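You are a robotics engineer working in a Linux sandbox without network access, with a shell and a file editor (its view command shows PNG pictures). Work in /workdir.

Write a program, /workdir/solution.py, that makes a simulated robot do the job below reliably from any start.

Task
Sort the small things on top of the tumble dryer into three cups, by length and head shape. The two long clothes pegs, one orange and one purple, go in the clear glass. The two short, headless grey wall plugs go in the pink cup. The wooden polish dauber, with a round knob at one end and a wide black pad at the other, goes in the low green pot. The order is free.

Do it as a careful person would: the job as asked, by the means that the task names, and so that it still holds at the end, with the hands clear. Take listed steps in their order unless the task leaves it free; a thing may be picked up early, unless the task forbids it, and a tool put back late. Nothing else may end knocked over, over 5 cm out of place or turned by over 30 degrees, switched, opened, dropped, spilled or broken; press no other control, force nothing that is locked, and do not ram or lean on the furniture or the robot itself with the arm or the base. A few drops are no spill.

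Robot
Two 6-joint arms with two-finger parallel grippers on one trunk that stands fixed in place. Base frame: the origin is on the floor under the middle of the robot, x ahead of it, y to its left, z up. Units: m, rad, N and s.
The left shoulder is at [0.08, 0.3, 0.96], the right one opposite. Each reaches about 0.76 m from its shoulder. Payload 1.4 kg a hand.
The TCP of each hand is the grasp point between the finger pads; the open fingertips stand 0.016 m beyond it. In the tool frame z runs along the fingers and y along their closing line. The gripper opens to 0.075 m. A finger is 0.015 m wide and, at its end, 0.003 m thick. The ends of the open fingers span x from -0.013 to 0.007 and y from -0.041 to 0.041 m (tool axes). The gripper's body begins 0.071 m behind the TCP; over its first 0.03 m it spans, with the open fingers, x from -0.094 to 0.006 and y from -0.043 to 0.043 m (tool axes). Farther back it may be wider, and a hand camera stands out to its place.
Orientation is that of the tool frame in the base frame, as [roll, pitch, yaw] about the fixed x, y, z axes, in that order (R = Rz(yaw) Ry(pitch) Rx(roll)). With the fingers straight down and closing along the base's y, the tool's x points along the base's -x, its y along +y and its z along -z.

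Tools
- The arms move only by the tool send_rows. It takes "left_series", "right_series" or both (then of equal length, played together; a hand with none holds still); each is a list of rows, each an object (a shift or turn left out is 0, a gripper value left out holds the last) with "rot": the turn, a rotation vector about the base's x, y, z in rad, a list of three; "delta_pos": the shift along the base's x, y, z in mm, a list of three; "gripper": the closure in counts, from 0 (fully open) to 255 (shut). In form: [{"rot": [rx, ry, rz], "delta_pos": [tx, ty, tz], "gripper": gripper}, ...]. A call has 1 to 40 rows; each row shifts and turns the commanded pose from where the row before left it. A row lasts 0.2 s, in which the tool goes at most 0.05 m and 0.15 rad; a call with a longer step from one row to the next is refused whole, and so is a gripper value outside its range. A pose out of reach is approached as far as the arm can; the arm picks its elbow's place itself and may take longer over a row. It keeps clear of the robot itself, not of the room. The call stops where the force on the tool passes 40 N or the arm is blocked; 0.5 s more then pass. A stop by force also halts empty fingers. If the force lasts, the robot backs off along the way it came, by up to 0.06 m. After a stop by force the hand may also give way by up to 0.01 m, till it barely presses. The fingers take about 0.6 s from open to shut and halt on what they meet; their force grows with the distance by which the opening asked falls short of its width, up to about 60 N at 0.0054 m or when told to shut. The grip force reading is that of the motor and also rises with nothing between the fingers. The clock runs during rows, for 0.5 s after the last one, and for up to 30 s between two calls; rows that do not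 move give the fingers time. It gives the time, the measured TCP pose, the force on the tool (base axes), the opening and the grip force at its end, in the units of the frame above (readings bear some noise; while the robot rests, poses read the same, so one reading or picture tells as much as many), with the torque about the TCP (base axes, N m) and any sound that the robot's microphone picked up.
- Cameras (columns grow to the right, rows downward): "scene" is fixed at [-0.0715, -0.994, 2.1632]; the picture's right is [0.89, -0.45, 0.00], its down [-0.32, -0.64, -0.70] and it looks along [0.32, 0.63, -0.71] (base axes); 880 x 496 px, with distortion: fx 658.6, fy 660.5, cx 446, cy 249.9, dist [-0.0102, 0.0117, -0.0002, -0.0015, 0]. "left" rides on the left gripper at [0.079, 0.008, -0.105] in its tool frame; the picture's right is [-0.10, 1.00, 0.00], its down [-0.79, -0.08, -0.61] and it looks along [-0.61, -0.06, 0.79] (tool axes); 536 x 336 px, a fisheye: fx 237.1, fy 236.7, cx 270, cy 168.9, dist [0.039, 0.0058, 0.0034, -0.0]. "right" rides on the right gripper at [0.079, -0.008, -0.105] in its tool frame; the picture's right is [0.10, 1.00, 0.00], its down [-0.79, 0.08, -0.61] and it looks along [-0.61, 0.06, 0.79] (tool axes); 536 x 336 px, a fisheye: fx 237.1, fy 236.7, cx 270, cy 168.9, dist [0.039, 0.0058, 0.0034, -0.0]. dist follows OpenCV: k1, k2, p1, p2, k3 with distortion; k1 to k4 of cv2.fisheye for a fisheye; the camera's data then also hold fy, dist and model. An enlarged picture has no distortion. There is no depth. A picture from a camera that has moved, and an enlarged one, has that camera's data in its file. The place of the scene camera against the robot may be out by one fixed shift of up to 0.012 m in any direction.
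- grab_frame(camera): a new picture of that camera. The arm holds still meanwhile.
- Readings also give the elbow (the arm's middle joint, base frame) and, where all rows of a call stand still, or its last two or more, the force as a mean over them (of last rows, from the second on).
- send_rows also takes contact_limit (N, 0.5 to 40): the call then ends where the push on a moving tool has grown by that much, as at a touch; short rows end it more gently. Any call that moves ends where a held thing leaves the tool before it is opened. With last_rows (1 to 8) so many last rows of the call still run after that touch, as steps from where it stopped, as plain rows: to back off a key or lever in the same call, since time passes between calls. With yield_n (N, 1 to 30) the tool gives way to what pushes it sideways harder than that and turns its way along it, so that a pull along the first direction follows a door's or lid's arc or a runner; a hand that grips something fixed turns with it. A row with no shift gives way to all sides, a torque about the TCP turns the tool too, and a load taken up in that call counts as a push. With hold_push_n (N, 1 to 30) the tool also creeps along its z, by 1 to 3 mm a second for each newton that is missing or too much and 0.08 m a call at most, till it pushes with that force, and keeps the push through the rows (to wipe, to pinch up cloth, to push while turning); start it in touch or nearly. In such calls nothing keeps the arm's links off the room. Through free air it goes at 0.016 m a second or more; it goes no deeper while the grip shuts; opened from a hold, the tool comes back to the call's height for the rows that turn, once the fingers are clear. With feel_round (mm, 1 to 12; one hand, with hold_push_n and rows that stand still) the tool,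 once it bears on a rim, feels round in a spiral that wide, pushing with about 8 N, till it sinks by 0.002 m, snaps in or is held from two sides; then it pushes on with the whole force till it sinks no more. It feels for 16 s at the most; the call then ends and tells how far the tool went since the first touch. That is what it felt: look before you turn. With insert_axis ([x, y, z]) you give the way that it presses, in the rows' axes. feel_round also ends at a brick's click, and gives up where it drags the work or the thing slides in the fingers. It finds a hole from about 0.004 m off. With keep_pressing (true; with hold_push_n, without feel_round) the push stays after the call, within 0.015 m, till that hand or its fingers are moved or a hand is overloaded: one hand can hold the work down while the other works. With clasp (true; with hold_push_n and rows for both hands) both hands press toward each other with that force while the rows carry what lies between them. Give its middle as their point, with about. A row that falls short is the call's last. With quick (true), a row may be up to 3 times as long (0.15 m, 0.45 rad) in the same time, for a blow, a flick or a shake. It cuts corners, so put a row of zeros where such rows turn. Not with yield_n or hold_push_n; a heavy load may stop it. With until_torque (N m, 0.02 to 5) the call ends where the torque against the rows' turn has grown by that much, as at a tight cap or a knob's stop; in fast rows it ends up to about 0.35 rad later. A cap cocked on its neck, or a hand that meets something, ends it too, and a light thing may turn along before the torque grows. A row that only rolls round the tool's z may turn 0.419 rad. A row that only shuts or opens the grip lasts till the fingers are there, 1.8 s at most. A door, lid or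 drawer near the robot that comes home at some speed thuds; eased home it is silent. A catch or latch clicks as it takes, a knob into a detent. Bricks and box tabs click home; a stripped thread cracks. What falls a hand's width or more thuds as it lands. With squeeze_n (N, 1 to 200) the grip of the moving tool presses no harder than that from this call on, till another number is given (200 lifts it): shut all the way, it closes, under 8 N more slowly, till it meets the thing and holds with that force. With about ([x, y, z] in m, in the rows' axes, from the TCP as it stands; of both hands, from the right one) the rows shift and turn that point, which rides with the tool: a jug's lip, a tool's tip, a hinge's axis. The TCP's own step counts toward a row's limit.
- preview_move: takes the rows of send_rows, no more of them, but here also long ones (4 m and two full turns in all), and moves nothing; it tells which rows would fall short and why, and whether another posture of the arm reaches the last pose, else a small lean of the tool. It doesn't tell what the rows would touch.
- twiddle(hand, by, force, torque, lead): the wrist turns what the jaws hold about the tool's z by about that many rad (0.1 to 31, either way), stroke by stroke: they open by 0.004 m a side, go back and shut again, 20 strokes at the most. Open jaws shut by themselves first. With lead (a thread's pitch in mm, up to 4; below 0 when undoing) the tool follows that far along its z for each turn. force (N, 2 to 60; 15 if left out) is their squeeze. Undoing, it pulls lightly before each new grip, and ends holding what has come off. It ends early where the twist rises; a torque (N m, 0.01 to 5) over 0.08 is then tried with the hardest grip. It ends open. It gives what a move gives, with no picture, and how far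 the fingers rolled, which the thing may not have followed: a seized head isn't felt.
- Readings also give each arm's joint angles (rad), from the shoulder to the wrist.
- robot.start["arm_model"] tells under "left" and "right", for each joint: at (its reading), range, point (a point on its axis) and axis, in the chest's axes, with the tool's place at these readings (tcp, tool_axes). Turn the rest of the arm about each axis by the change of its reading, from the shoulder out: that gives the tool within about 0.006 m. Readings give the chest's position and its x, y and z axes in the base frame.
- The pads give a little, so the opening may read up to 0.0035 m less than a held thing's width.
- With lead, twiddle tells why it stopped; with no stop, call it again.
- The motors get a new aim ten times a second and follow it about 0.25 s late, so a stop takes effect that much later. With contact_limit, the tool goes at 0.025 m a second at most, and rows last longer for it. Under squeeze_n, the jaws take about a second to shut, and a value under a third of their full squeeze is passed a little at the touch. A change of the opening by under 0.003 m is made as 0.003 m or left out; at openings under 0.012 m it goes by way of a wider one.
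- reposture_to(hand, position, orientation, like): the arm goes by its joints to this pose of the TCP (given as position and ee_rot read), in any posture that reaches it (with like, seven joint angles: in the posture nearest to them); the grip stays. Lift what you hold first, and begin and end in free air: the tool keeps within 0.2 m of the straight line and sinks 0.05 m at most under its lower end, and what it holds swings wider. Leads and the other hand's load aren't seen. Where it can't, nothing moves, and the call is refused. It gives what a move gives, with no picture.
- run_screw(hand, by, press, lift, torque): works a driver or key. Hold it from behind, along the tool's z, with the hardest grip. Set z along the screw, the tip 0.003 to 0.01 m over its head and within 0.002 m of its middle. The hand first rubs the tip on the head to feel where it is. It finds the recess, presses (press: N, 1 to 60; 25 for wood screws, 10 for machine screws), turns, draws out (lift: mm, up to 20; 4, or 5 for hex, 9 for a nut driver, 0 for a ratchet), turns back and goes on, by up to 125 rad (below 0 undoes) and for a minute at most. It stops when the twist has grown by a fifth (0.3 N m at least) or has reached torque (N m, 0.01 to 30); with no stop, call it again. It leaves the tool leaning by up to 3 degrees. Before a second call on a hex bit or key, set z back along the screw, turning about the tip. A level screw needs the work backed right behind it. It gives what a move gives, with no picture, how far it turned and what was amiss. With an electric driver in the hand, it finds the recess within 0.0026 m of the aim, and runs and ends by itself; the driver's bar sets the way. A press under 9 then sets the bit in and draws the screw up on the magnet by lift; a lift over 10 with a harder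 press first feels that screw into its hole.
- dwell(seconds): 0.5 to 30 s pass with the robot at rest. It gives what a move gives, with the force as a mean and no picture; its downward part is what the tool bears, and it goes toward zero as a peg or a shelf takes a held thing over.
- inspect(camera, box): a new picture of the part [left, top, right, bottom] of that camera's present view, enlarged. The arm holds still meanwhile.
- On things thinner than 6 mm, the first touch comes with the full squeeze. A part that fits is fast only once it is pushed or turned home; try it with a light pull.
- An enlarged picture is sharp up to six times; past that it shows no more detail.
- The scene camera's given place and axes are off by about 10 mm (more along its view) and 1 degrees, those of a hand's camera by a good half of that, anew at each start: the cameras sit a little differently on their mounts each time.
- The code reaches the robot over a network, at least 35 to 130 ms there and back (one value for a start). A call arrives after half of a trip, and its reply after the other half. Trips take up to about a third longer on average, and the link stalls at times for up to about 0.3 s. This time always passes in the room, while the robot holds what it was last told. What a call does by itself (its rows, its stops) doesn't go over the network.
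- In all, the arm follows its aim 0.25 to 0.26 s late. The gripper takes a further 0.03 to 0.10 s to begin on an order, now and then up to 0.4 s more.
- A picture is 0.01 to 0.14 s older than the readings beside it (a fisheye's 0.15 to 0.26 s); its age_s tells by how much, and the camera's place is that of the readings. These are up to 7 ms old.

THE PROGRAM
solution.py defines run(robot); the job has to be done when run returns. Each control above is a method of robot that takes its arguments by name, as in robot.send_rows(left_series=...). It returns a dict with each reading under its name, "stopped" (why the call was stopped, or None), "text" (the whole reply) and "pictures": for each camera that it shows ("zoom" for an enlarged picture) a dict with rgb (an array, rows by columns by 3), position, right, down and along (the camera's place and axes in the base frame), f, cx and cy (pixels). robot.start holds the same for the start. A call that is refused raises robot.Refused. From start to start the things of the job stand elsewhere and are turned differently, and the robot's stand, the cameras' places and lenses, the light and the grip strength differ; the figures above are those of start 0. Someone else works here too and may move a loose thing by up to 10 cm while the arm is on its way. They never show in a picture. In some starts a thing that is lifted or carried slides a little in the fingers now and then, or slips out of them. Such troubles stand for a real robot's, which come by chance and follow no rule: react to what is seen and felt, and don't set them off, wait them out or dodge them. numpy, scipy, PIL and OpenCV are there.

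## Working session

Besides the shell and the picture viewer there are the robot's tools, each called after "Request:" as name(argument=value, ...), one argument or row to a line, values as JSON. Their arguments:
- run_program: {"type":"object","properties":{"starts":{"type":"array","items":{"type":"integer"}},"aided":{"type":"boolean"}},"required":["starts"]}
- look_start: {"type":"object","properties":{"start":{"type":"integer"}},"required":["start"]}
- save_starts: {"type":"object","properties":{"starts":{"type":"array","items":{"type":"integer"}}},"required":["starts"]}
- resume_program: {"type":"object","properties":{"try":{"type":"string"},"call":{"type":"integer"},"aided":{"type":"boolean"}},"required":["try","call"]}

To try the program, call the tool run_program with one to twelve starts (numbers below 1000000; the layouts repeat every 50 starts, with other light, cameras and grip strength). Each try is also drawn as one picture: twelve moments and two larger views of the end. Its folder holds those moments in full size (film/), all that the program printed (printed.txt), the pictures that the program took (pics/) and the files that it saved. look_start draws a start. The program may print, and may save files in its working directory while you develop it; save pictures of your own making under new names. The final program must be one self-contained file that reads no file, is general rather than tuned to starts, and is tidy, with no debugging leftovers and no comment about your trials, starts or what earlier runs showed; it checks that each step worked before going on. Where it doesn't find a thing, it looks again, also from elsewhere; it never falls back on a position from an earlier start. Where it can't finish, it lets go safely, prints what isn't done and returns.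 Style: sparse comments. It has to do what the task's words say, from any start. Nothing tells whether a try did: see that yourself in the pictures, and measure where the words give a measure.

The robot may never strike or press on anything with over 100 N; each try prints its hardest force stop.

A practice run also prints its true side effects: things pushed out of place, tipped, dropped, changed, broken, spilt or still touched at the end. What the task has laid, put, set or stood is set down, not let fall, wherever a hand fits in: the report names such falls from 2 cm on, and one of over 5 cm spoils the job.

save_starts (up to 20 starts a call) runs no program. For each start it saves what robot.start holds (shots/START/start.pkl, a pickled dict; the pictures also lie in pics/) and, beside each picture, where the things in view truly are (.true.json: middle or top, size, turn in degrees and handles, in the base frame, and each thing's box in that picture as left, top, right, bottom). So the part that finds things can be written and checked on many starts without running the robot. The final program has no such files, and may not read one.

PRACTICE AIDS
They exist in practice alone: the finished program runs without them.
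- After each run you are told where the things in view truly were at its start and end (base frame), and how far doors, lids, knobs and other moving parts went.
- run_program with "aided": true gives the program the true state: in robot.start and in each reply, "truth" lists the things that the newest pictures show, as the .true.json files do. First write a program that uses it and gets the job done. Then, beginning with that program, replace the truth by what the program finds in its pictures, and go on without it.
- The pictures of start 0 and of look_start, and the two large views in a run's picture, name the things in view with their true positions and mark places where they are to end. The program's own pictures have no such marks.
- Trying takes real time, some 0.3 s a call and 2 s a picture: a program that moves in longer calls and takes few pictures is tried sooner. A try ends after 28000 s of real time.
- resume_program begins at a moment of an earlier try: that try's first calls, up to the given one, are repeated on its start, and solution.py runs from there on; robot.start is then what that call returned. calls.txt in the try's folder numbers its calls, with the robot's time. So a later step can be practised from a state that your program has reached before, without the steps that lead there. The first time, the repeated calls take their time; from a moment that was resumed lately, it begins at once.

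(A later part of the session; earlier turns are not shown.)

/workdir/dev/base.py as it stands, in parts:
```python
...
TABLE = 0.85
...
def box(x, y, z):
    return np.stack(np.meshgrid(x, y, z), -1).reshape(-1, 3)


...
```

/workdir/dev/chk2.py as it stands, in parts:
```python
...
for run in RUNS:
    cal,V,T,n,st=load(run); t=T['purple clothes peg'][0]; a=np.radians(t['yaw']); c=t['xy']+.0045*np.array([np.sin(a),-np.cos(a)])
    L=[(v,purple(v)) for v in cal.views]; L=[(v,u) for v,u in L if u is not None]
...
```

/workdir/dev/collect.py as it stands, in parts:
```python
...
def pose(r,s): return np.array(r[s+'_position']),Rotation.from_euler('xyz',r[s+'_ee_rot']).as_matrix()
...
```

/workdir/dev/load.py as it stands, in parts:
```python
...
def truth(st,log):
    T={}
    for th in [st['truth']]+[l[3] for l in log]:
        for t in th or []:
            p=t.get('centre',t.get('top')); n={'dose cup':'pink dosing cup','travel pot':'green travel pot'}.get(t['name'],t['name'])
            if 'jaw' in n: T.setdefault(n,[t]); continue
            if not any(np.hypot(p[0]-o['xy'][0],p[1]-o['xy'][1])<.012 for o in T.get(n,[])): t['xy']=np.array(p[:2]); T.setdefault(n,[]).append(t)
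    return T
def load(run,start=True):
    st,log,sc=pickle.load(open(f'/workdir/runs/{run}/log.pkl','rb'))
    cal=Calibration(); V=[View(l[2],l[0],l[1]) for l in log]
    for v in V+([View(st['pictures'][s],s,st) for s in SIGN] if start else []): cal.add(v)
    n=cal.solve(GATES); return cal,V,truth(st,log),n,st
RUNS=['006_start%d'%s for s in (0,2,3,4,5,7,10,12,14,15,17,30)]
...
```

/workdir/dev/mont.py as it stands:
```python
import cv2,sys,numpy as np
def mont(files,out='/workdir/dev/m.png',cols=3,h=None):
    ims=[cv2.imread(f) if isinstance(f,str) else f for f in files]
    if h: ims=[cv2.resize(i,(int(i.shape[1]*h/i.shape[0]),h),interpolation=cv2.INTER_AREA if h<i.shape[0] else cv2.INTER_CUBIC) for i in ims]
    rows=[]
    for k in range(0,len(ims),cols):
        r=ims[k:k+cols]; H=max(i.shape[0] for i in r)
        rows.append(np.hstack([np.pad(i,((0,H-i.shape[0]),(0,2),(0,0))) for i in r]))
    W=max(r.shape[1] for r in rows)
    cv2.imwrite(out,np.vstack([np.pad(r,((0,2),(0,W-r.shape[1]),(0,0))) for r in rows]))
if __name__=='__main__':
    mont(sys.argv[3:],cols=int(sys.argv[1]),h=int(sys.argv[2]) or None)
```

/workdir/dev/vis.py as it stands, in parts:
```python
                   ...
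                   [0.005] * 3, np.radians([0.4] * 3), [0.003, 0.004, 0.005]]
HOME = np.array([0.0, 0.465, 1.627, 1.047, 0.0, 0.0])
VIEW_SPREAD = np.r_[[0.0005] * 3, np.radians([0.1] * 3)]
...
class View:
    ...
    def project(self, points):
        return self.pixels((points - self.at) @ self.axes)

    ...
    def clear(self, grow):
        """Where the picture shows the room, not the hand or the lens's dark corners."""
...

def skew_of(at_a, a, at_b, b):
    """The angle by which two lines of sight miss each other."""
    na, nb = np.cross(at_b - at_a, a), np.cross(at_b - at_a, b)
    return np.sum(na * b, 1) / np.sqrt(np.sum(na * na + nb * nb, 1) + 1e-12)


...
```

View /workdir/dev/m.png

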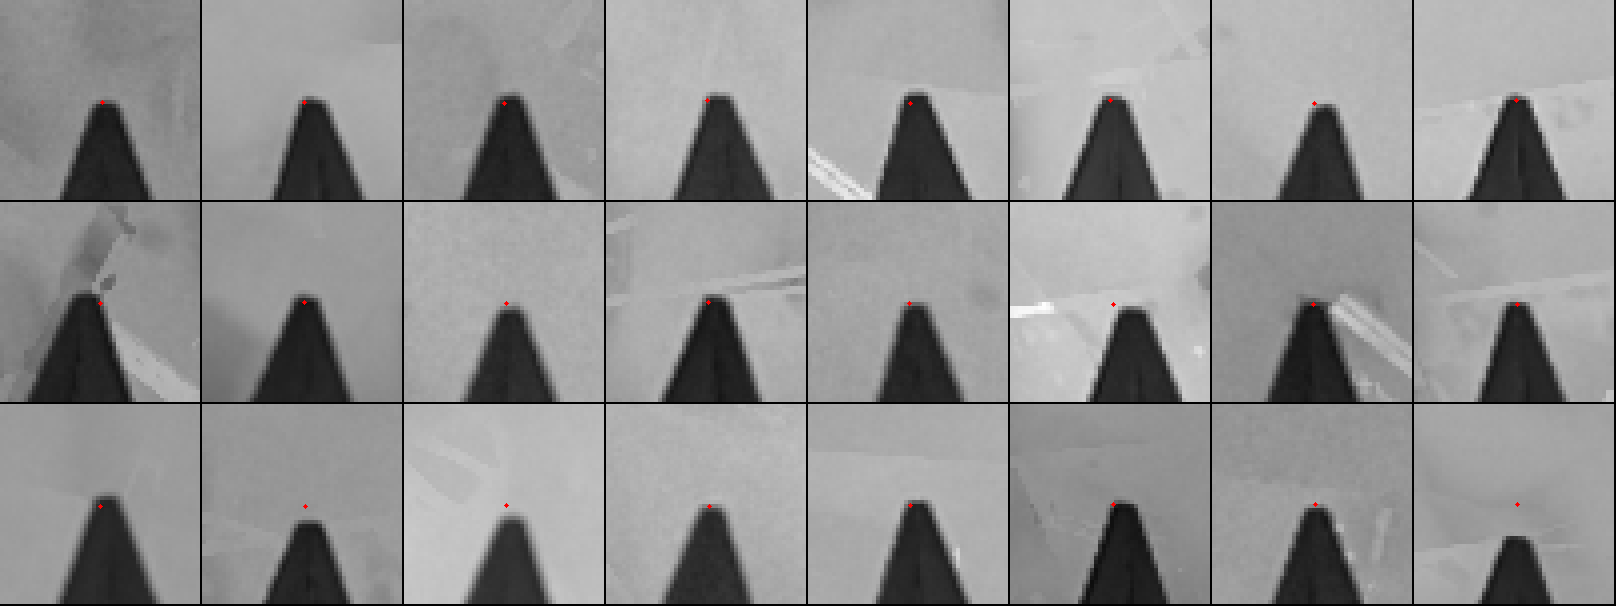

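```bash
cd /workdir/dev; cat > col.py <<'E'
from load import *
out=[]
for run in RUNS:
    cal,V,T,n,st=load(run); im=np.full((300,540,3),255,np.uint8)
    for x in range(0,360,30): cv2.line(im,(int(x*1.5),0),(int(x*1.5),300),(220,220,220))
    for y in range(0,300,60): cv2.line(im,(0,y),(540,y),(220,220,220))
    for v in V:
        P=box(np.arange(.42,.8,.01),np.arange(-.24,.25,.01),[TABLE]); uv=v.project(P).round().astype(int); ok=(uv>=0).all(1)&(uv<[536,336]).all(1); uv=uv[ok]; cl=v.clear(.02); uv=uv[cl[uv[:,1],uv[:,0]]>0]
        px=v.rgb[uv[:,1],uv[:,0]].astype(float)+1; wb=np.median(px/px.mean(1,keepdims=True),0); lev=np.median(px.mean(1))
        hsv=cv2.cvtColor((v.rgb/wb/lev).astype(np.float32),cv2.COLOR_RGB2HSV)
        for name,z,r,c in (('orange clothes peg',.856,.02,(0,0,255)),('polish dauber',.915,.012,(200,160,0)),('purple clothes peg',.856,.02,(255,0,0)),('pink dosing cup',.88,.02,(255,0,255)),('green travel pot',.868,.015,(0,160,0))):
            if name not in T: continue
            u=v.project(np.r_[T[name][0]['xy'],z]+r*np.random.uniform(-1,1,(100,3))*[1,1,0]).round().astype(int); u=u[(u>=0).all(1)&(u<[536,336]).all(1)]; u=u[cl[u[:,1],u[:,0]]>0]
            h=hsv[u[:,1],u[:,0]]; im[((1-h[:,1])*299).astype(int),(((h[:,0]+120)%360)*1.499).astype(int)]=c
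    cv2.putText(im,run[4:]+str(wb.round(2))+str(int(lev)),(0,15),0,.5,(0,0,0)); out.append(im)
mont(out,cols=3)
E
python3 col.py
```

```text
(no output)
```

View /workdir/dev/m.png

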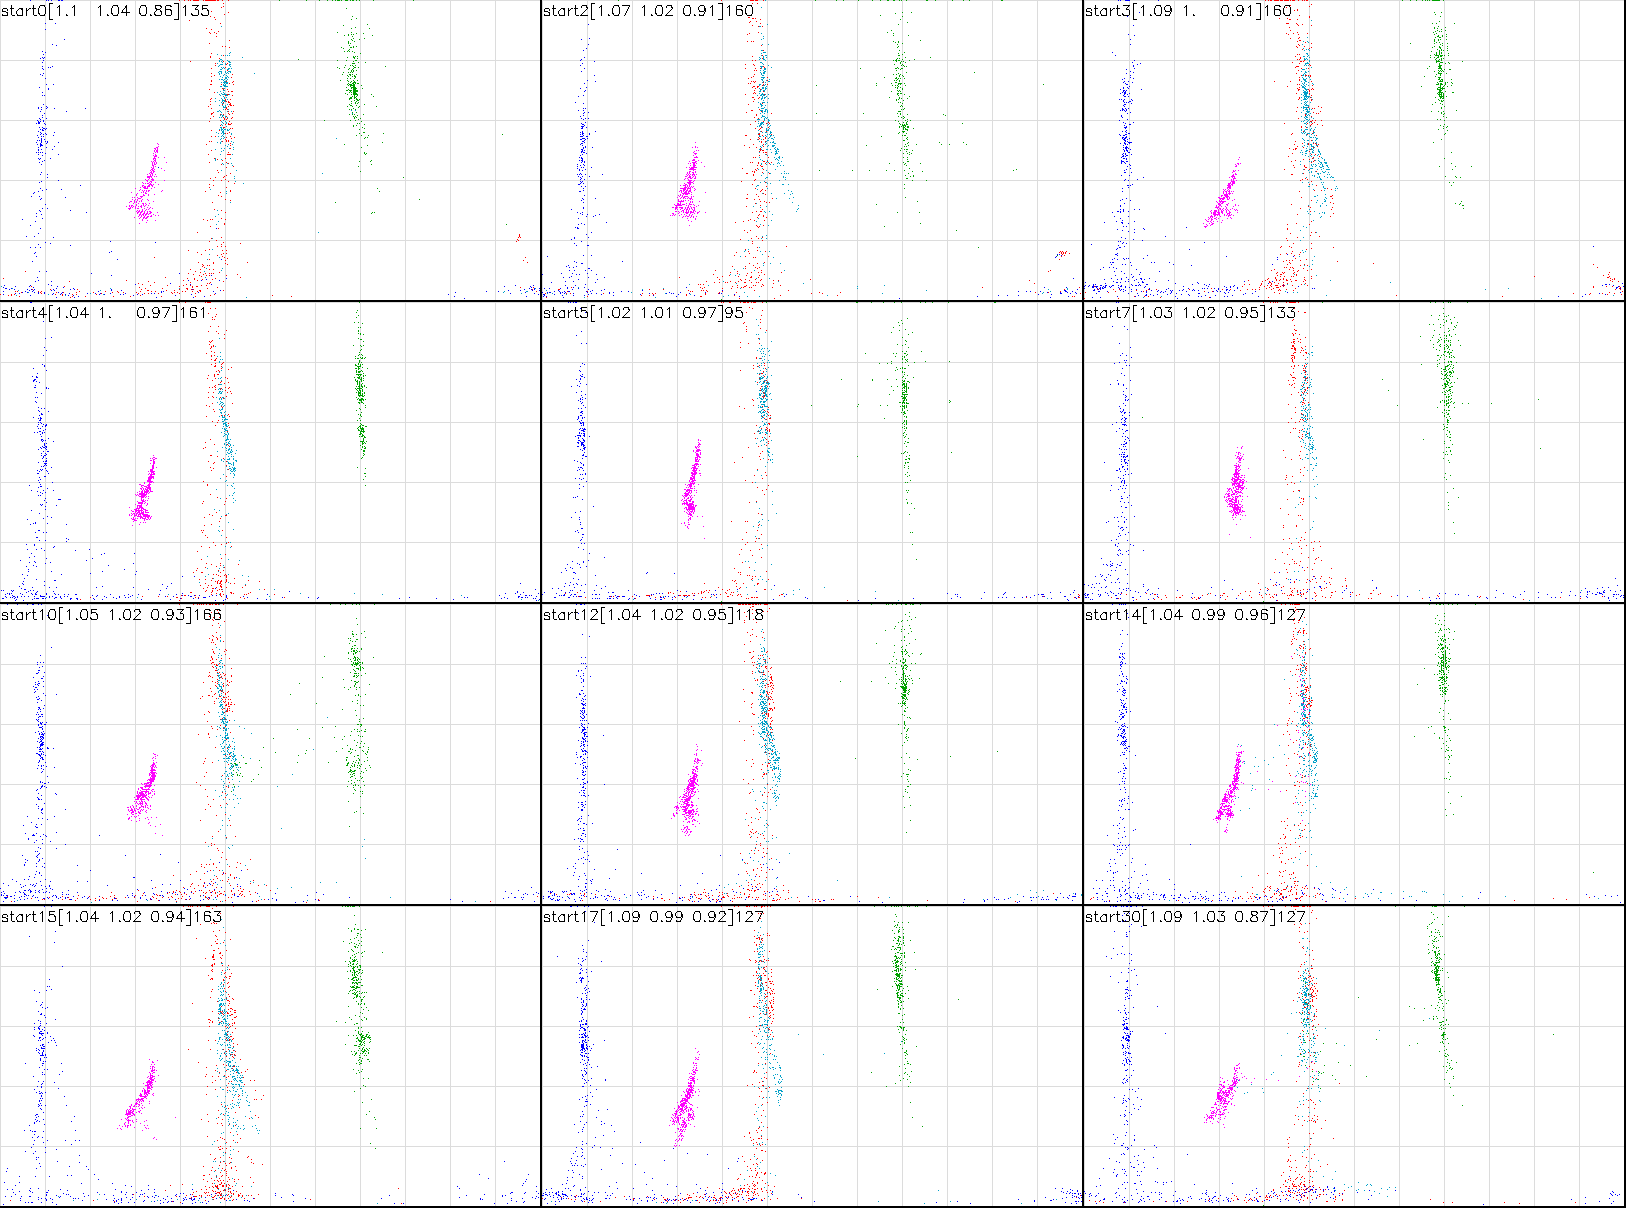

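```bash
cd /workdir/dev; python3 - <<'E'
import json,glob,numpy as np
from collections import Counter
C=Counter();rows=[]
for s in range(40):
    T={}
    for f in glob.glob(f'/workdir/shots/{s}/**/*.true.json',recursive=True):
        d=json.load(open(f)); d=d if isinstance(d,list) else d.get('things',d.get('truth'))
        for t in d: T[t['name']]=t
    C.update(T.keys())
    if s in(0,4,10,15,30):
        for n,t in T.items():
            if not any(k in n for k in('peg','plug')): print(s,{k:v for k,v in t.items() if k!='box'})
print(C)
E
```

```text
0 {'name': 'dose cup', 'top': [0.508, 0.264, 0.854], 'size': [0.038, 0.038], 'yaw': 109.0}
0 {'name': 'tooth glass', 'centre': [0.566, -0.249, 0.896], 'size': [0.08, 0.078, 0.092], 'yaw': 65.0, 'tilt': 0, 'foot_top_z': [0.85, 0.942]}
0 {'name': 'polish dauber', 'centre': [0.448, 0.001, 0.892], 'size': [0.036, 0.036, 0.085], 'yaw': -142.0, 'tilt': 0, 'foot_top_z': [0.85, 0.935]}
0 {'name': 'travel pot', 'top': [0.543, -0.06, 0.854], 'size': [0.038, 0.038], 'yaw': 62.0}
0 {'name': 'pink dosing cup', 'centre': [0.508, 0.264, 0.88], 'size': [0.068, 0.066, 0.06], 'yaw': 109.0, 'tilt': 0, 'foot_top_z': [0.85, 0.91]}
0 {'name': 'tumble dryer start button', 'centre': [0.344, -0.245, 0.76], 'handles': [[0.342, -0.245, 0.76]], 'moves': 'slides', 'axis': [1.0, 0.0, 0.0], 'now': -0.0, 'shut_open': [0.0, 0.002]}
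0 {'name': 'tumble dryer water tank', 'centre': [0.418, 0.198, 0.768], 'handles': [[0.322, 0.2, 0.751]], 'moves': 'slides', 'axis': [-1.0, 0.0, 0.0], 'now': 0.0, 'shut_open': [0.0, 0.2]}
0 {'name': 'tumble dryer power button', 'centre': [0.344, -0.14, 0.76], 'handles': [[0.342, -0.14, 0.76]], 'moves': 'slides', 'axis': [1.0, 0.0, 0.0], 'now': -0.0, 'shut_open': [0.0, 0.002]}
0 {'name': 'green travel pot', 'centre': [0.543, -0.06, 0.868], 'size': [0.06, 0.058, 0.035], 'yaw': 62.0, 'tilt': 0, 'foot_top_z': [0.85, 0.885]}
4 {'name': 'dose cup', 'top': [0.622, 0.163, 0.854], 'size': [0.038, 0.038], 'yaw': 118.0}
4 {'name': 'tooth glass', 'centre': [0.617, -0.077, 0.896], 'size': [0.08, 0.078, 0.092], 'yaw': 82.0, 'tilt': 0, 'foot_top_z': [0.85, 0.942]}
4 {'name': 'polish dauber', 'centre': [0.701, 0.013, 0.892], 'size': [0.036, 0.036, 0.085], 'yaw': 83.0, 'tilt': 0, 'foot_top_z': [0.85, 0.935]}
4 {'name': 'travel pot', 'top': [0.802, 0.177, 0.854], 'size': [0.038, 0.038], 'yaw': -94.0}
4 {'name': 'tumble dryer water tank', 'centre': [0.468, 0.248, 0.768], 'handles': [[0.372, 0.25, 0.751]], 'moves': 'slides', 'axis': [-1.0, 0.0, 0.0], 'now': 0.0, 'shut_open': [0.0, 0.2]}
4 {'name': 'tumble dryer start button', 'centre': [0.394, -0.195, 0.76], 'handles': [[0.392, -0.195, 0.76]], 'moves': 'slides', 'axis': [1.0, 0.0, 0.0], 'now': -0.0, 'shut_open': [0.0, 0.002]}
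4 {'name': 'tumble dryer power button', 'centre': [0.394, -0.09, 0.76], 'handles': [[0.392, -0.09, 0.76]], 'moves': 'slides', 'axis': [1.0, 0.0, 0.0], 'now': -0.0, 'shut_open': [0.0, 0.002]}
4 {'name': 'tumble dryer program dial', 'centre': [0.386, 0.065, 0.776], 'handles': [[0.384, 0.065, 0.776]], 'moves': 'turns', 'axis': [1.0, 0.0, 0.0], 'pivot': [0.396, 0.065, 0.776], 'now': -0.0, 'shut_open': [0.0, 315.0]}
4 {'name': 'pink dosing cup', 'centre': [0.622, 0.163, 0.88], 'size': [0.068, 0.066, 0.06], 'yaw': 118.0, 'tilt': 0, 'foot_top_z': [0.85, 0.91]}
10 {'name': 'dose cup', 'top': [0.744, 0.254, 0.854], 'size': [0.038, 0.038], 'yaw': 57.0}
10 {'name': 'tooth glass', 'centre': [0.659, -0.041, 0.896], 'size': [0.08, 0.078, 0.092], 'yaw': 42.0, 'tilt': 0, 'foot_top_z': [0.85, 0.942]}
10 {'name': 'polish dauber', 'centre': [0.651, 0.078, 0.892], 'size': [0.036, 0.036, 0.085], 'yaw': 62.0, 'tilt': 0, 'foot_top_z': [0.85, 0.935]}
10 {'name': 'travel pot', 'top': [0.768, 0.027, 0.854], 'size': [0.038, 0.038], 'yaw': 33.0}
10 {'name': 'tumble dryer start button', 'centre': [0.394, -0.245, 0.76], 'handles': [[0.392, -0.245, 0.76]], 'moves': 'slides', 'axis': [1.0, 0.0, 0.0], 'now': -0.0, 'shut_open': [0.0, 0.002]}
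10 {'name': 'tumble dryer water tank', 'centre': [0.468, 0.198, 0.768], 'handles': [[0.372, 0.2, 0.751]], 'moves': 'slides', 'axis': [-1.0, 0.0, 0.0], 'now': 0.0, 'shut_open': [0.0, 0.2]}
10 {'name': 'tumble dryer power button', 'centre': [0.394, -0.14, 0.76], 'handles': [[0.392, -0.14, 0.76]], 'moves': 'slides', 'axis': [1.0, 0.0, 0.0], 'now': -0.0, 'shut_open': [0.0, 0.002]}
10 {'name': 'tumble dryer program dial', 'centre': [0.386, 0.015, 0.776], 'handles': [[0.384, 0.015, 0.776]], 'moves': 'turns', 'axis': [1.0, 0.0, 0.0], 'pivot': [0.396, 0.015, 0.776], 'now': -0.0, 'shut_open': [0.0, 315.0]}
10 {'name': 'pink dosing cup', 'centre': [0.744, 0.254, 0.88], 'size': [0.068, 0.066, 0.06], 'yaw': 57.0, 'tilt': 0, 'foot_top_z': [0.85, 0.91]}
15 {'name': 'dose cup', 'top': [0.746, 0.219, 0.854], 'size': [0.038, 0.038], 'yaw': 57.0}
15 {'name': 'tooth glass', 'centre': [0.628, -0.24, 0.896], 'size': [0.08, 0.078, 0.092], 'yaw': 86.0, 'tilt': 0, 'foot_top_z': [0.85, 0.942]}
15 {'name': 'polish dauber', 'centre': [0.582, 0.098, 0.892], 'size': [0.036, 0.036, 0.085], 'yaw': 144.0, 'tilt': 0, 'foot_top_z': [0.85, 0.935]}
15 {'name': 'travel pot', 'top': [0.748, 0.004, 0.854], 'size': [0.038, 0.038], 'yaw': 21.0}
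15 {'name': 'tumble dryer start button', 'centre': [0.344, -0.245, 0.76], 'handles': [[0.342, -0.245, 0.76]], 'moves': 'slides', 'axis': [1.0, 0.0, 0.0], 'now': -0.0, 'shut_open': [0.0, 0.002]}
15 {'name': 'tumble dryer water tank', 'centre': [0.418, 0.198, 0.768], 'handles': [[0.322, 0.2, 0.751]], 'moves': 'slides', 'axis': [-1.0, 0.0, 0.0], 'now': 0.0, 'shut_open': [0.0, 0.2]}
15 {'name': 'tumble dryer power button', 'centre': [0.344, -0.14, 0.76], 'handles': [[0.342, -0.14, 0.76]], 'moves': 'slides', 'axis': [1.0, 0.0, 0.0], 'now': -0.0, 'shut_open': [0.0, 0.002]}
15 {'name': 'tumble dryer program dial', 'centre': [0.336, 0.015, 0.776], 'handles': [[0.334, 0.015, 0.776]], 'moves': 'turns', 'axis': [1.0, 0.0, 0.0], 'pivot': [0.346, 0.015, 0.776], 'now': -0.0, 'shut_open': [0.0, 315.0]}
15 {'name': 'pink dosing cup', 'centre': [0.746, 0.219, 0.88], 'size': [0.068, 0.066, 0.06], 'yaw': 57.0, 'tilt': 0, 'foot_top_z': [0.85, 0.91]}
30 {'name': 'dose cup', 'top': [0.767, 0.117, 0.854], 'size': [0.038, 0.038], 'yaw': 88.0}
30 {'name': 'tooth glass', 'centre': [0.711, -0.214, 0.896], 'size': [0.08, 0.078, 0.092], 'yaw': 172.0, 'tilt': 0, 'foot_top_z': [0.85, 0.942]}
30 {'name': 'polish dauber', 'centre': [0.685, 0.022, 0.892], 'size': [0.036, 0.036, 0.085], 'yaw': -171.0, 'tilt': 0, 'foot_top_z': [0.85, 0.935]}
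30 {'name': 'travel pot', 'top': [0.768, -0.048, 0.854], 'size': [0.038, 0.038], 'yaw': 107.0}
30 {'name': 'tumble dryer start button', 'centre': [0.394, -0.245, 0.76], 'handles': [[0.392, -0.245, 0.76]], 'moves': 'slides', 'axis': [1.0, 0.0, 0.0], 'now': -0.0, 'shut_open': [0.0, 0.002]}
30 {'name': 'tumble dryer water tank', 'centre': [0.468, 0.198, 0.768], 'handles': [[0.372, 0.2, 0.751]], 'moves': 'slides', 'axis': [-1.0, 0.0, 0.0], 'now': 0.0, 'shut_open': [0.0, 0.2]}
30 {'name': 'tumble dryer power button', 'centre': [0.394, -0.14, 0.76], 'handles': [[0.392, -0.14, 0.76]], 'moves': 'slides', 'axis': [1.0, 0.0, 0.0], 'now': -0.0, 'shut_open': [0.0, 0.002]}
30 {'name': 'tumble dryer program dial', 'centre': [0.386, 0.015, 0.776], 'handles': [[0.384, 0.015, 0.776]], 'moves': 'turns', 'axis': [1.0, 0.0, 0.0], 'pivot': [0.396, 0.015, 0.776], 'now': -0.0, 'shut_open': [0.0, 315.0]}
30 {'name': 'pink dosing cup', 'centre': [0.767, 0.117, 0.88], 'size': [0.068, 0.066, 0.06], 'yaw': 88.0, 'tilt': 0, 'foot_top_z': [0.85, 0.91]}
Counter({'grey wall plug': 39, 'orange clothes peg': 39, 'tooth glass': 39, 'purple clothes peg': 39, 'polish dauber': 39, 'travel pot': 39, 'purple clothes peg jaw': 39, 'tumble dryer water tank': 39, 'orange clothes peg jaw': 39, 'dose cup': 38, 'pink dosing cup': 37, 'tumble dryer start button': 37, 'tumble dryer power button': 37, 'tumble dryer program dial': 35, 'green travel pot': 10, 'salt block': 5})
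```

```bash
cd /workdir/dev; python3 - <<'E'
s=open('vis.py').read()
s=s.replace('''def skew_of(''','''    def develop(self):
        """Make the cues that things are found by: masks of hue, against the top's grey, and log brightness."""
        self.open = self.clear(0.015)
        uv = self.project(box(np.arange(0.42, 0.8, 0.01), np.arange(-0.24, 0.25, 0.01), [TABLE]))
        uv = uv[((uv >= 0) & (uv < self.open.shape[::-1])).all(1)].astype(int)
        grey = self.rgb[uv[:, 1], uv[:, 0]][self.open[uv[:, 1], uv[:, 0]] > 0] + 1.0
        grey = grey[grey.min(1) > 0.6 * grey.max(1)]
        cast = np.median(grey / grey.mean(1, keepdims=True), 0) if len(grey) > 20 else np.array([1.06, 1.01, 0.93])
        hue, saturation, value = cv2.split(cv2.cvtColor((self.rgb / cast).astype(np.float32), cv2.COLOR_RGB2HSV))
        saturation *= value / (value + 12)
        self.cues = {name: np.clip((28 - np.abs((hue - middle + 180) % 360 - 180)) / 8, 0, 1)
                     * np.clip((saturation - least) / 0.16 + 0.5, 0, 1) for name, (middle, least) in HUES.items()}
        self.coloured = cv2.dilate((sum(self.cues.values()) > 0.5).astype(np.uint8), np.ones((5, 5)))
        self.cues["grey"] = np.log(self.rgb.mean(2, dtype=np.float32) + 10)


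def skew_of(''').replace("\n\n\n    def develop","\n\n    def develop")
s=s.replace("HOME = np","HUES = {\"purple\": (268, 0.28), \"pink\": (335, 0.16), \"warm\": (28, 0.28), \"green\": (118, 0.26), \"teal\": (176, 0.35)}\nHOME = np")
open('vis.py','w').write(s)
E
cat > see.py <<'E'
from vis import *


def ring(z, radius, count=36):
    normals = np.exp(2j * np.pi * np.arange(count) / count)
    return z / 1000, radius * normals, normals, np.ones(count)


def lines(z, *parts):
    """Straight edges (from, to, weight) in mm, with what they bound on their left."""
    points, normals, weights = [], [], []
    for a, b, weight in parts:
        count = int(np.clip(abs(b - a) / 4, 2, 10))
        points += list(a + (b - a) * (np.arange(count) + 0.5) / count)
        normals += [-1j * (b - a) / abs(b - a)] * count
        weights += [weight] * count
    return z / 1000, np.array(points), np.array(normals), np.array(weights)


def wedge(z, length, tail, nose):
    corners = [-length / 2 - 0.5j * tail, length / 2 - 0.5j * nose, length / 2 + 0.5j * nose, -length / 2 + 0.5j * tail]
    return lines(z, *[(corners[k - 1], corners[k], 1) for k in range(4)])


PLUG = [lines(4, *[(-16 + w, 16 + w, 1) for w in (-3.5j, 0, 3.5j)], (18 - 4j, 18 + 4j, 1), (-18 - 4j, -18 + 4j, 1),
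              *[(u + w, u + 10 + w, -1.5) for u in (-33, 23) for w in (-3.5j, 0, 3.5j)],
              *[(-12 + w, 12 + w, -1) for w in (-14j, 14j)])]
PEG = [wedge(z, 72, 22, 11) for z in (1, 11)]
LOOKS = {
    "glass": ("grey", [ring(92, 36.5), ring(92, 39)], 0),
    "pink cup": ("pink", [ring(0, 28), ring(60, 33)], 0),
    "green pot": ("green", [ring(0, 28), ring(35, 29.5)], 0),
    "dauber": ("warm", [ring(19, 18), ring(75, 13.5)], 0),
    "orange peg": ("warm", PEG, 2 * np.pi),
    "purple peg": ("purple", PEG, 2 * np.pi),
    "plug": ("grey", PLUG, np.pi),
}


def edge_field(views, cue, z, corner, size, plain=False):
    """Direction of the edges that the views agree on at a level, in millimetre cells, and how well each cell is seen."""
    cells = size // 8
    nodes = np.stack(np.meshgrid(*[corner[k] + (8 * np.arange(-1, cells[k] + 1) + 3.5) / 1000 for k in (0, 1)], [z], indexing="ij"), -1)[:, :, 0]

    def fine(a):
        return cv2.resize(a.astype(np.float32), None, fx=8, fy=8)[8:-8, 8:-8]

    total, seen = np.zeros(tuple(8 * cells), np.complex64), np.zeros(tuple(8 * cells), np.float32)
    for v in views:
        uv, reach = fine(v.project(nodes)), np.linalg.norm(nodes - v.at, axis=-1)
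        sharpness = np.clip(v.focal[0] ** 2 * (v.at[2] - z - 0.01) / reach ** 3 / 1e6, 0, 1)
        free = v.open * (1 - v.coloured) if plain else v.open
        weight = fine(sharpness) * cv2.erode(cv2.remap(free, uv, None, cv2.INTER_NEAREST), np.ones((5, 5)))
        image = cv2.GaussianBlur(cv2.remap(v.cues[cue], uv, None, cv2.INTER_LINEAR), None, 0.8 if cue == "grey" else 1.2)
        slope = (cv2.Sobel(image, -1, 0, 1) + 1j * cv2.Sobel(image, -1, 1, 0)) / 8
        slope /= np.sqrt(slope.real ** 2 + slope.imag ** 2 + (0.04 if cue == "grey" else 0.1) ** 2)
        total += weight * (slope * slope if cue == "grey" else -slope)
        seen += weight
    total /= seen + 0.05
    return cv2.GaussianBlur(total.real, None, 1) + 1j * cv2.GaussianBlur(total.imag, None, 1), seen / (seen + 0.05)


def match(look, views, middle, span, yaws, step=1, lift=0.0):
    """Score of a thing's outline for each turn and place within span of middle; also the places and the share in view."""
    cue, layers, _ = look
    order, count = 2 if cue == "grey" else 1, 2 * (np.broadcast_to(span, 2) * 1000 / step).astype(int) + 1
    margin = int(max(np.abs(layer[1]).max() for layer in layers)) + 4
    first = middle[:2] - (count - 1) / 2000 * step
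    score, share = np.zeros((len(yaws), *count), np.float32), np.zeros(count, np.float32)
    for z, points, normals, weights in layers:
        field, seen = edge_field(views, cue, TABLE + z + lift, first - margin / 1000, count * step + 2 * margin + 8, look[1] is PLUG)
        for k, yaw in enumerate(yaws):
            for p, n, w in zip(points * np.exp(1j * yaw), normals * np.exp(1j * yaw), weights / weights[weights > 0].sum() / len(layers)):
                i, j = margin + round(p.real), margin + round(p.imag)
                cut = np.s_[i:i + count[0] * step:step, j:j + count[1] * step:step]
                score[k] += (field[cut] * np.complex64(w * n.conjugate() ** order)).real
                if w > 0:
                    share += seen[cut] * np.float32(w / len(yaws))
    return score, first + np.moveaxis(np.indices(count), 0, -1) * step / 1000, share


def peaks(look, views, middle, span, count=1):
    yaws = np.arange(0, look[2] or 0.1, 0.17)
    score, places, share = match(look, views, middle, span, yaws, 3)
    found = []
    for _ in range(count):
        k, i, j = np.unravel_index(score.argmax(), score.shape)
        found.append(settle(look, views, np.r_[places[i, j], yaws[k]], 0.005))
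        score[:, np.linalg.norm(places - places[i, j], axis=-1) < 0.025] = -1
    return sorted(found, key=lambda f: -f[1])


def settle(look, views, pose, span, lift=0.0):
    yaws = pose[2] + (np.linspace(-0.2, 0.2, 11) if look[2] else np.zeros(1))
    score, places, share = match(look, views, pose, span, yaws, 1, lift)
    k, i, j = np.unravel_index(score.argmax(), score.shape)
    return np.r_[places[i, j], yaws[k]], score[k, i, j], share[i, j]
E
cat > t_see.py <<'E'
from load import *
from see import *
import time
NAMES={'glass':'tooth glass','pink cup':'pink dosing cup','green pot':'green travel pot','dauber':'polish dauber','orange peg':'orange clothes peg','purple peg':'purple clothes peg','plug':'grey wall plug'}
def tpose(name,t):
    a=np.radians(t['yaw'])
    if 'peg' in name: return np.r_[t['xy']+.0045*np.array([np.sin(a),-np.cos(a)]),a]
    return np.r_[t['xy'],a+np.pi/2]
def err(name,pose,T):
    e=min((pose-tpose(name,t) for t in T[NAMES[name]]),key=lambda e:np.hypot(*e[:2])); per=LOOKS[name][2]
    return '%4.0f %4.0f'%(e[0]*1000,e[1]*1000)+(' %4.0f°'%np.degrees((e[2]+per/2)%per-per/2) if per else '')
if __name__=='__main__':
  for run in RUNS[int(sys.argv[1]):int(sys.argv[2])]:
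    cal,V,T,n,st=load(run); t0=time.time()
    for v in V: v.develop()
    line=[]
    for name,look in LOOKS.items():
        F=peaks(look,V,np.array([.58,0]),np.array([.3,.38]),4 if name=='plug' else 2); k=2 if name=='plug' else 1
        line.append(name[:6]+' '+' '.join('%.2f[%s]'%(f[1],err(name,f[0],T)) for f in F[:k])+' (%.2f)'%F[k][1])
    print(run[9:],round(time.time()-t0),' | '.join(line))
E
python3 t_see.py 0 12
```

```text
0 2 glass 0.56[   0   -1] (0.18) | pink c 0.47[  -1    3] (0.09) | green  0.37[  -0   -0] (0.22) | dauber 0.38[  -0   -1] (0.17) | orange 0.49[  -0   -1  180°] (0.29) | purple 0.49[   1    0 -179°] (0.24) | plug 0.60[  -1    3   -1°] 0.55[-153  -21   70°] (0.51)
2 2 glass 0.61[   2   -1] (0.20) | pink c 0.47[   2    2] (0.08) | green  0.48[   3    1] (0.17) | dauber 0.59[   2    0] (0.20) | orange 0.58[   1    1  179°] (0.27) | purple 0.46[  -1    1  179°] (0.25) | plug 0.55[  -0    0    1°] 0.51[  -1    2    1°] (0.45)
3 2 glass 0.59[  -1    1] (0.20) | pink c 0.34[  -2    4] (0.10) | green  0.32[  -3   -2] (0.16) | dauber 0.53[  -0   -1] (0.16) | orange 0.58[   0    0 -178°] (0.28) | purple 0.54[   1   -1 -179°] (0.23) | plug 0.54[-100 -277   -9°] 0.50[  -2   -1    3°] (0.44)
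4 2 glass 0.57[  -1   -1] (0.24) | pink c 0.46[  -1    1] (0.09) | green  0.34[  -6    1] (0.14) | dauber 0.41[   0    1] (0.18) | orange 0.52[  -0    1  180°] (0.25) | purple 0.58[   2   -0  180°] (0.29) | plug 0.43[  -0    2    0°] 0.39[   1    2    2°] (0.39)
5 2 glass 0.49[   2    0] (0.20) | pink c 0.38[  -1   -0] (0.10) | green  0.42[   1    2] (0.19) | dauber 0.44[   4    4] (0.19) | orange 0.57[   2    3  179°] (0.33) | purple 0.42[   0    3  180°] (0.25) | plug 0.54[  -2   -1    2°] 0.47[   1    3    2°] (0.47)
7 2 glass 0.55[  -1   -5] (0.19) | pink c 0.40[  -1    3] (0.09) | green  0.32[  -0    0] (0.20) | dauber 0.50[  -0    1] (0.20) | orange 0.31[   4    6 -178°] (0.24) | purple 0.54[  -1   -2  179°] (0.25) | plug 0.56[  -1    3   -3°] 0.48[  -2    4    4°] (0.45)
10 2 glass 0.42[   1    0] (0.22) | pink c 0.40[  -4    0] (0.14) | green  0.33[  -1   -1] (0.19) | dauber 0.49[  -1    0] (0.19) | orange 0.52[  -4   -2  179°] (0.31) | purple 0.44[  -0   -3 -179°] (0.26) | plug 0.49[  -2    0    5°] 0.42[-108   63   -2°] (0.40)
12 2 glass 0.62[  -0    1] (0.21) | pink c 0.44[  -1   -0] (0.08) | green  0.38[  -3   -2] (0.20) | dauber 0.54[  -1   -1] (0.17) | orange 0.54[   0    0  179°] (0.31) | purple 0.56[  -2    0 -179°] (0.32) | plug 0.56[  -3    0   -2°] 0.56[  -1    0    2°] (0.42)
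14 2 glass 0.41[  -2   -1] (0.18) | pink c 0.44[  -1    0] (0.10) | green  0.40[  -1    1] (0.19) | dauber 0.56[  -0    0] (0.13) | orange 0.51[  -3   -1  180°] (0.31) | purple 0.55[  -2   -3  179°] (0.26) | plug 0.59[  -2    2    0°] 0.43[ -29   17   83°] (0.39)
15 2 glass 0.56[  -0   -1] (0.17) | pink c 0.31[  -3    4] (0.15) | green  0.34[   0   -1] (0.21) | dauber 0.48[   2    2] (0.23) | orange 0.55[  -1   -1  179°] (0.33) | purple 0.49[  -2   -2  180°] (0.29) | plug 0.53[-157   23  -53°] 0.49[  -0    2   -1°] (0.42)
17 2 glass 0.60[  -1   -2] (0.17) | pink c 0.38[   0    1] (0.08) | green  0.31[  -3   -4] (0.19) | dauber 0.48[   1    1] (0.17) | orange 0.55[   1   -4  180°] (0.38) | purple 0.49[  -1   -1  179°] (0.27) | plug 0.59[  -0    2    4°] 0.51[  -1    1   -0°] (0.41)
30 2 glass 0.41[  -2   -7] (0.21) | pink c 0.43[  -3   -2] (0.12) | green  0.31[  -4   -1] (0.13) | dauber 0.46[  -2   -1] (0.17) | orange 0.57[  -1   -4  179°] (0.39) | purple 0.53[  -3   -4  179°] (0.27) | plug 0.54[  -1   -3   -2°] 0.45[-195 -237   24°] (0.40)
```

```bash
cd /workdir/dev; cat > t_plug.py <<'E'
from t_see import *
def ortho(v,c,z=.854,r=.04,px=.0005):
    X,Y=np.meshgrid(c[0]+np.arange(r,-r,-px),c[1]+np.arange(r,-r,-px),indexing='ij'); uv=v.project(np.stack([X,Y,0*X+z],-1)).astype(np.float32)
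    return cv2.remap(v.rgb[:,:,::-1]*v.open[...,None],uv,None,cv2.INTER_CUBIC)
if __name__=='__main__':
  out=[]
  for run in [RUNS[i] for i in (0,2,3,6,8,9,11)]:
    cal,V,T,n,st=load(run)
    for v in V: v.develop()
    F=peaks(LOOKS['plug'],V,np.array([.58,0]),np.array([.3,.38]),6)
    bad=[f for f in F if min(np.hypot(*(f[0][:2]-t['xy'])) for t in T['grey wall plug'])>.01][0]
    print(run,bad)
    t=min(T['grey wall plug'],key=lambda t:settle(LOOKS['plug'],V,tpose('plug',t),.005)[1]); print(settle(LOOKS['plug'],V,tpose('plug',t),.005))
    for c in (bad[0],t['xy']):
        ims=sorted([ortho(v,c) for v in V],key=lambda im:-(im.max(2)>0).mean())[:5]; out+=ims
  mont(out,cols=10)
E
python3 t_plug.py
```

```text
006_start0 (array([0.32, 0.17, 3.1 ]), np.float32(0.5453628), np.float32(0.9301242))
(array([0.47, 0.1 , 2.83]), np.float32(0.51148885), np.float32(0.98031753))
006_start3 (array([ 0.33, -0.17,  0.08]), np.float32(0.54168564), np.float32(0.93285656))
(array([0.57, 0.17, 0.84]), np.float32(0.4350399), np.float32(0.98223))
006_start4 (array([0.36, 0.16, 2.63]), np.float32(0.38907647), np.float32(0.9434329))
(array([ 0.53,  0.13, -0.29]), np.float32(0.39781785), np.float32(0.9794752))
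006_start10 (array([0.37, 0.21, 0.13]), np.float32(0.41685426), np.float32(0.9621522))
(array([0.47, 0.14, 0.2 ]), np.float32(0.39890677), np.float32(0.969679))
006_start14 (array([0.44, 0.31, 2.89]), np.float32(0.42592412), np.float32(0.96469104))
(array([0.42, 0.15, 4.3 ]), np.float32(0.40599343), np.float32(0.9723631))
006_start15 (array([0.32, 0.17, 0.  ]), np.float32(0.5254554), np.float32(0.9654708))
(array([0.57, 0.26, 0.51]), np.float32(0.4217235), np.float32(0.9745568))
006_start30 (array([ 0.31, -0.16,  3.09]), np.float32(0.44940683), np.float32(0.92022836))
(array([ 0.68,  0.18, -0.28]), np.float32(0.39370096), np.float32(0.96772003))
```

View /workdir/dev/m.png

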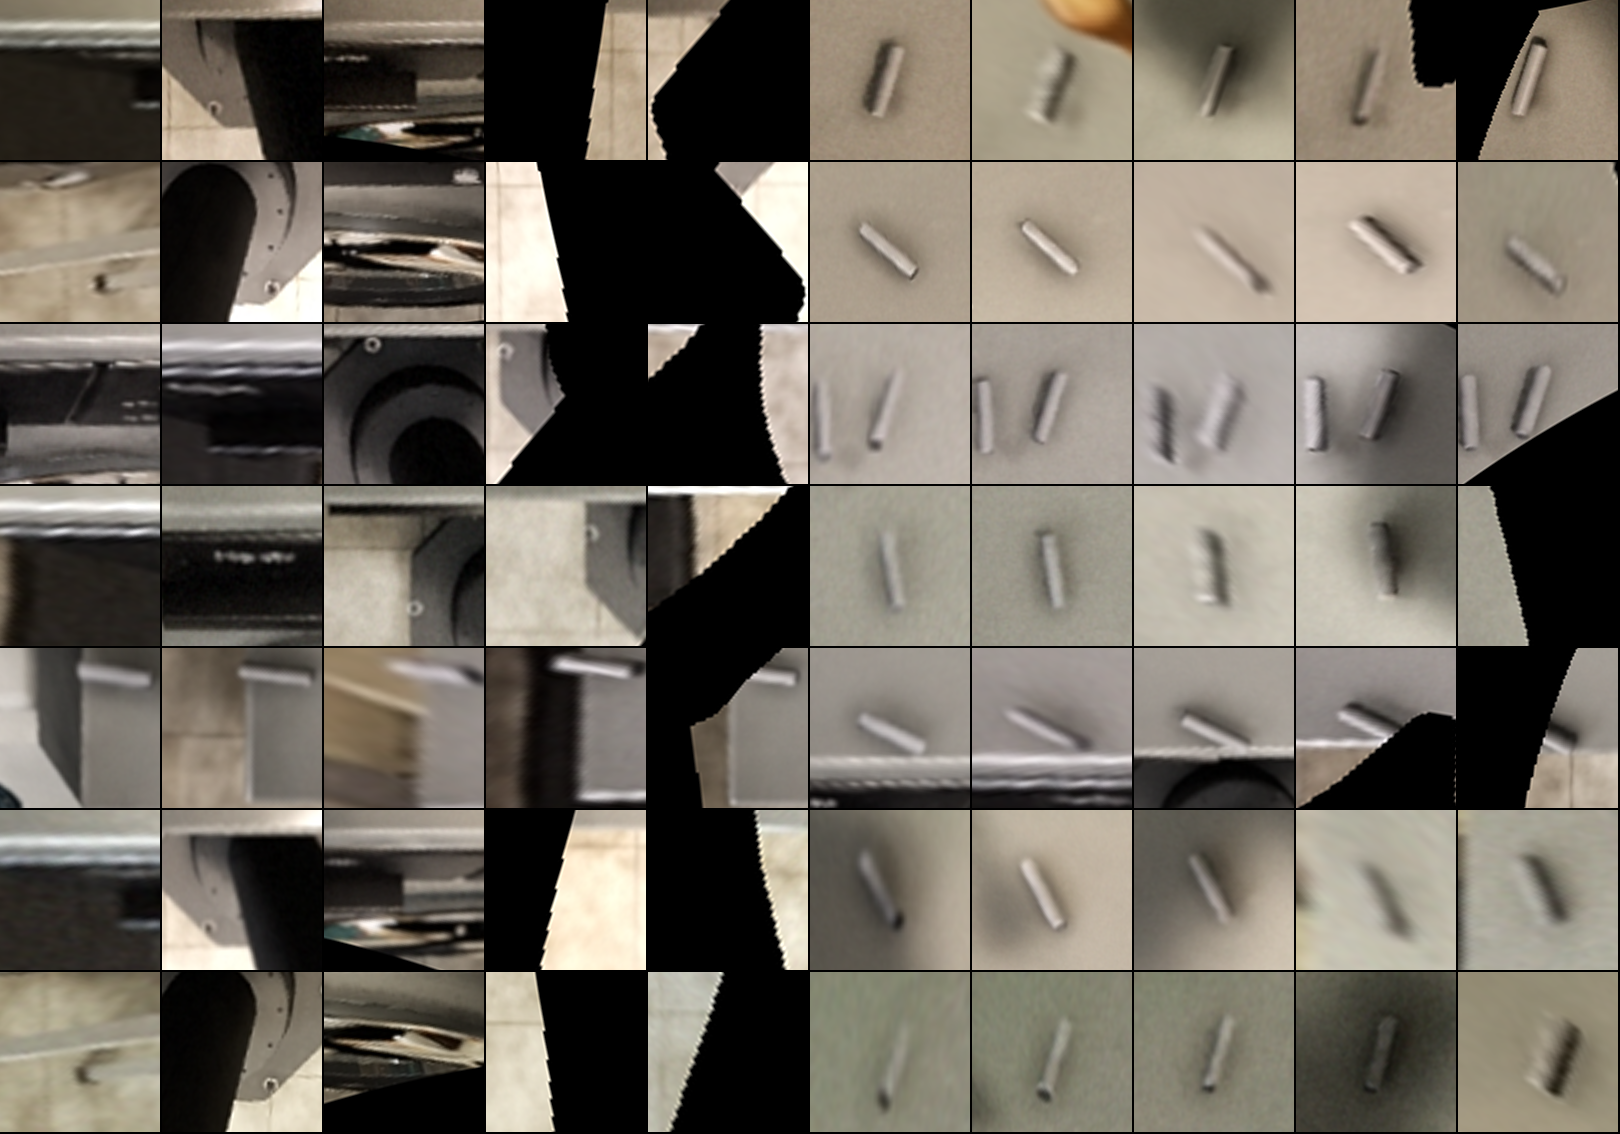

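```bash
cd /workdir/dev; python3 - <<'E'
s=open('see.py').read()
s=s.replace("""                score[k] += (field[cut] * np.complex64(w * n.conjugate() ** order)).real
                if w > 0:
""","""                term = (field[cut] * np.complex64(w * n.conjugate() ** order)).real
                score[k] += term if w > 0 else np.minimum(term, 0)
                if w > 0:
""")
s+='''

def find_top(views):
    """Corners of the dryer's top."""
    field = edge_field(views, "grey", TABLE, (0.2, -0.48), np.array([560, 960]))[0].real
    front = field[:260, 280:680].mean(1).argmax()
    across = -field[front + 20:].mean(0)
    right = (across[:-DRYER] + across[DRYER:]).argmax()
    low = np.array([0.2 + front / 1000, -0.48 + right / 1000])
    return low, low + DRYER / 1000
'''
s=s.replace("PLUG = [","DRYER = 598\nPLUG = [")
open('see.py','w').write(s)
s=open('t_see.py').read()
s=s.replace("line=[]","lo,hi=find_top(V); line=[str((lo*1000).round())]").replace("np.array([.58,0]),np.array([.3,.38])","(lo+hi)/2,.292").replace("for name,look in LOOKS.items():","for name,look in list(LOOKS.items())[int(sys.argv[3]):]:")
open('t_see.py','w').write(s)
E
python3 t_see.py 0 12 6
```

```text
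0 0 [ 350. -288.] | plug 0.55[  -1    3   -1°] 0.47[  -0    2    1°] (0.29)
2 0 [ 352. -288.] | plug 0.47[   1   -0    1°] 0.47[  -1    2   -1°] (0.37)
3 0 [ 400. -341.] | plug 0.42[  -2   -1    0°] 0.42[  -3    1   -2°] (0.33)
4 0 [ 400. -240.] | plug 0.41[   0    2    0°] 0.38[   1    2    2°] (0.31)
5 0 [ 351. -286.] | plug 0.47[  -2   -1    2°] 0.44[  -2    3    2°] (0.32)
7 0 [ 398. -237.] | plug 0.52[  -1    3   -3°] 0.45[  -2    4    1°] (0.34)
10 0 [ 399. -291.] | plug 0.46[  -2    0   -5°] 0.39[ 260 -121   49°] (0.36)
12 0 [ 399. -339.] | plug 0.52[  -1    0    2°] 0.49[  -3    0   -2°] (0.35)
14 0 [ 401. -291.] | plug 0.54[  -2    1   -0°] 0.38[ 258  -87  -54°] (0.37)
15 0 [ 348. -289.] | plug 0.46[   0    2   -1°] 0.40[   0    1    2°] (0.31)
17 0 [ 400. -290.] | plug 0.53[   0    2    4°] 0.49[  -1    1    0°] (0.33)
30 0 [ 396. -293.] | plug 0.49[  -1   -3    3°] 0.36[   0   -3   -1°] (0.31)
```

```bash
cd /workdir/dev; cat > t2.py <<'E'
from t_plug import *
out=[]
for run in [RUNS[i] for i in (1,2,6,7,8,10)]:
    cal,V,T,n,st=load(run)
    for v in V: v.develop()
    field = edge_field(V, "grey", TABLE, (0.2, -0.48), np.array([840, 960]))[0]
    lo,hi=find_top(V); f=int(lo[0]*1000-200); ac=-field.real[f+20:f+350].mean(0); print(lo,ac[:480].argmax()-480,ac[480:].argmax(),ac[:480].max(),ac[480:].max())
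    F=peaks(LOOKS['plug'],V,(lo+hi)/2,.292,5)
    im=cv2.cvtColor(np.dstack([np.angle(field)%(2*np.pi)*180/np.pi,np.ones(field.shape),np.abs(field)*1.3]).astype(np.float32),cv2.COLOR_HSV2BGR); im=np.clip(im*255,0,255).astype(np.uint8)
    for p,s,_ in F: c=(int(p[1]*1000+480),int(p[0]*1000-200)); cv2.circle(im,c,28,(255,255,255)); cv2.putText(im,'%.2f'%s,(c[0]+28,c[1]),0,.7,(255,255,255),2)
    out.append(im[100:,100:-100])
mont(out,cols=3,h=520)
E
python3 t2.py
```

```text
[ 0.35 -0.29] -289 311 0.40302128 0.51295227
[ 0.4  -0.34] -336 257 0.22695537 0.554252
[ 0.4  -0.29] -293 307 0.36644492 0.5101438
[ 0.4  -0.34] -336 258 0.27831805 0.49060646
[ 0.4  -0.29] -289 306 0.31895512 0.403208
[ 0.4  -0.29] -288 308 0.37804812 0.47618738
```

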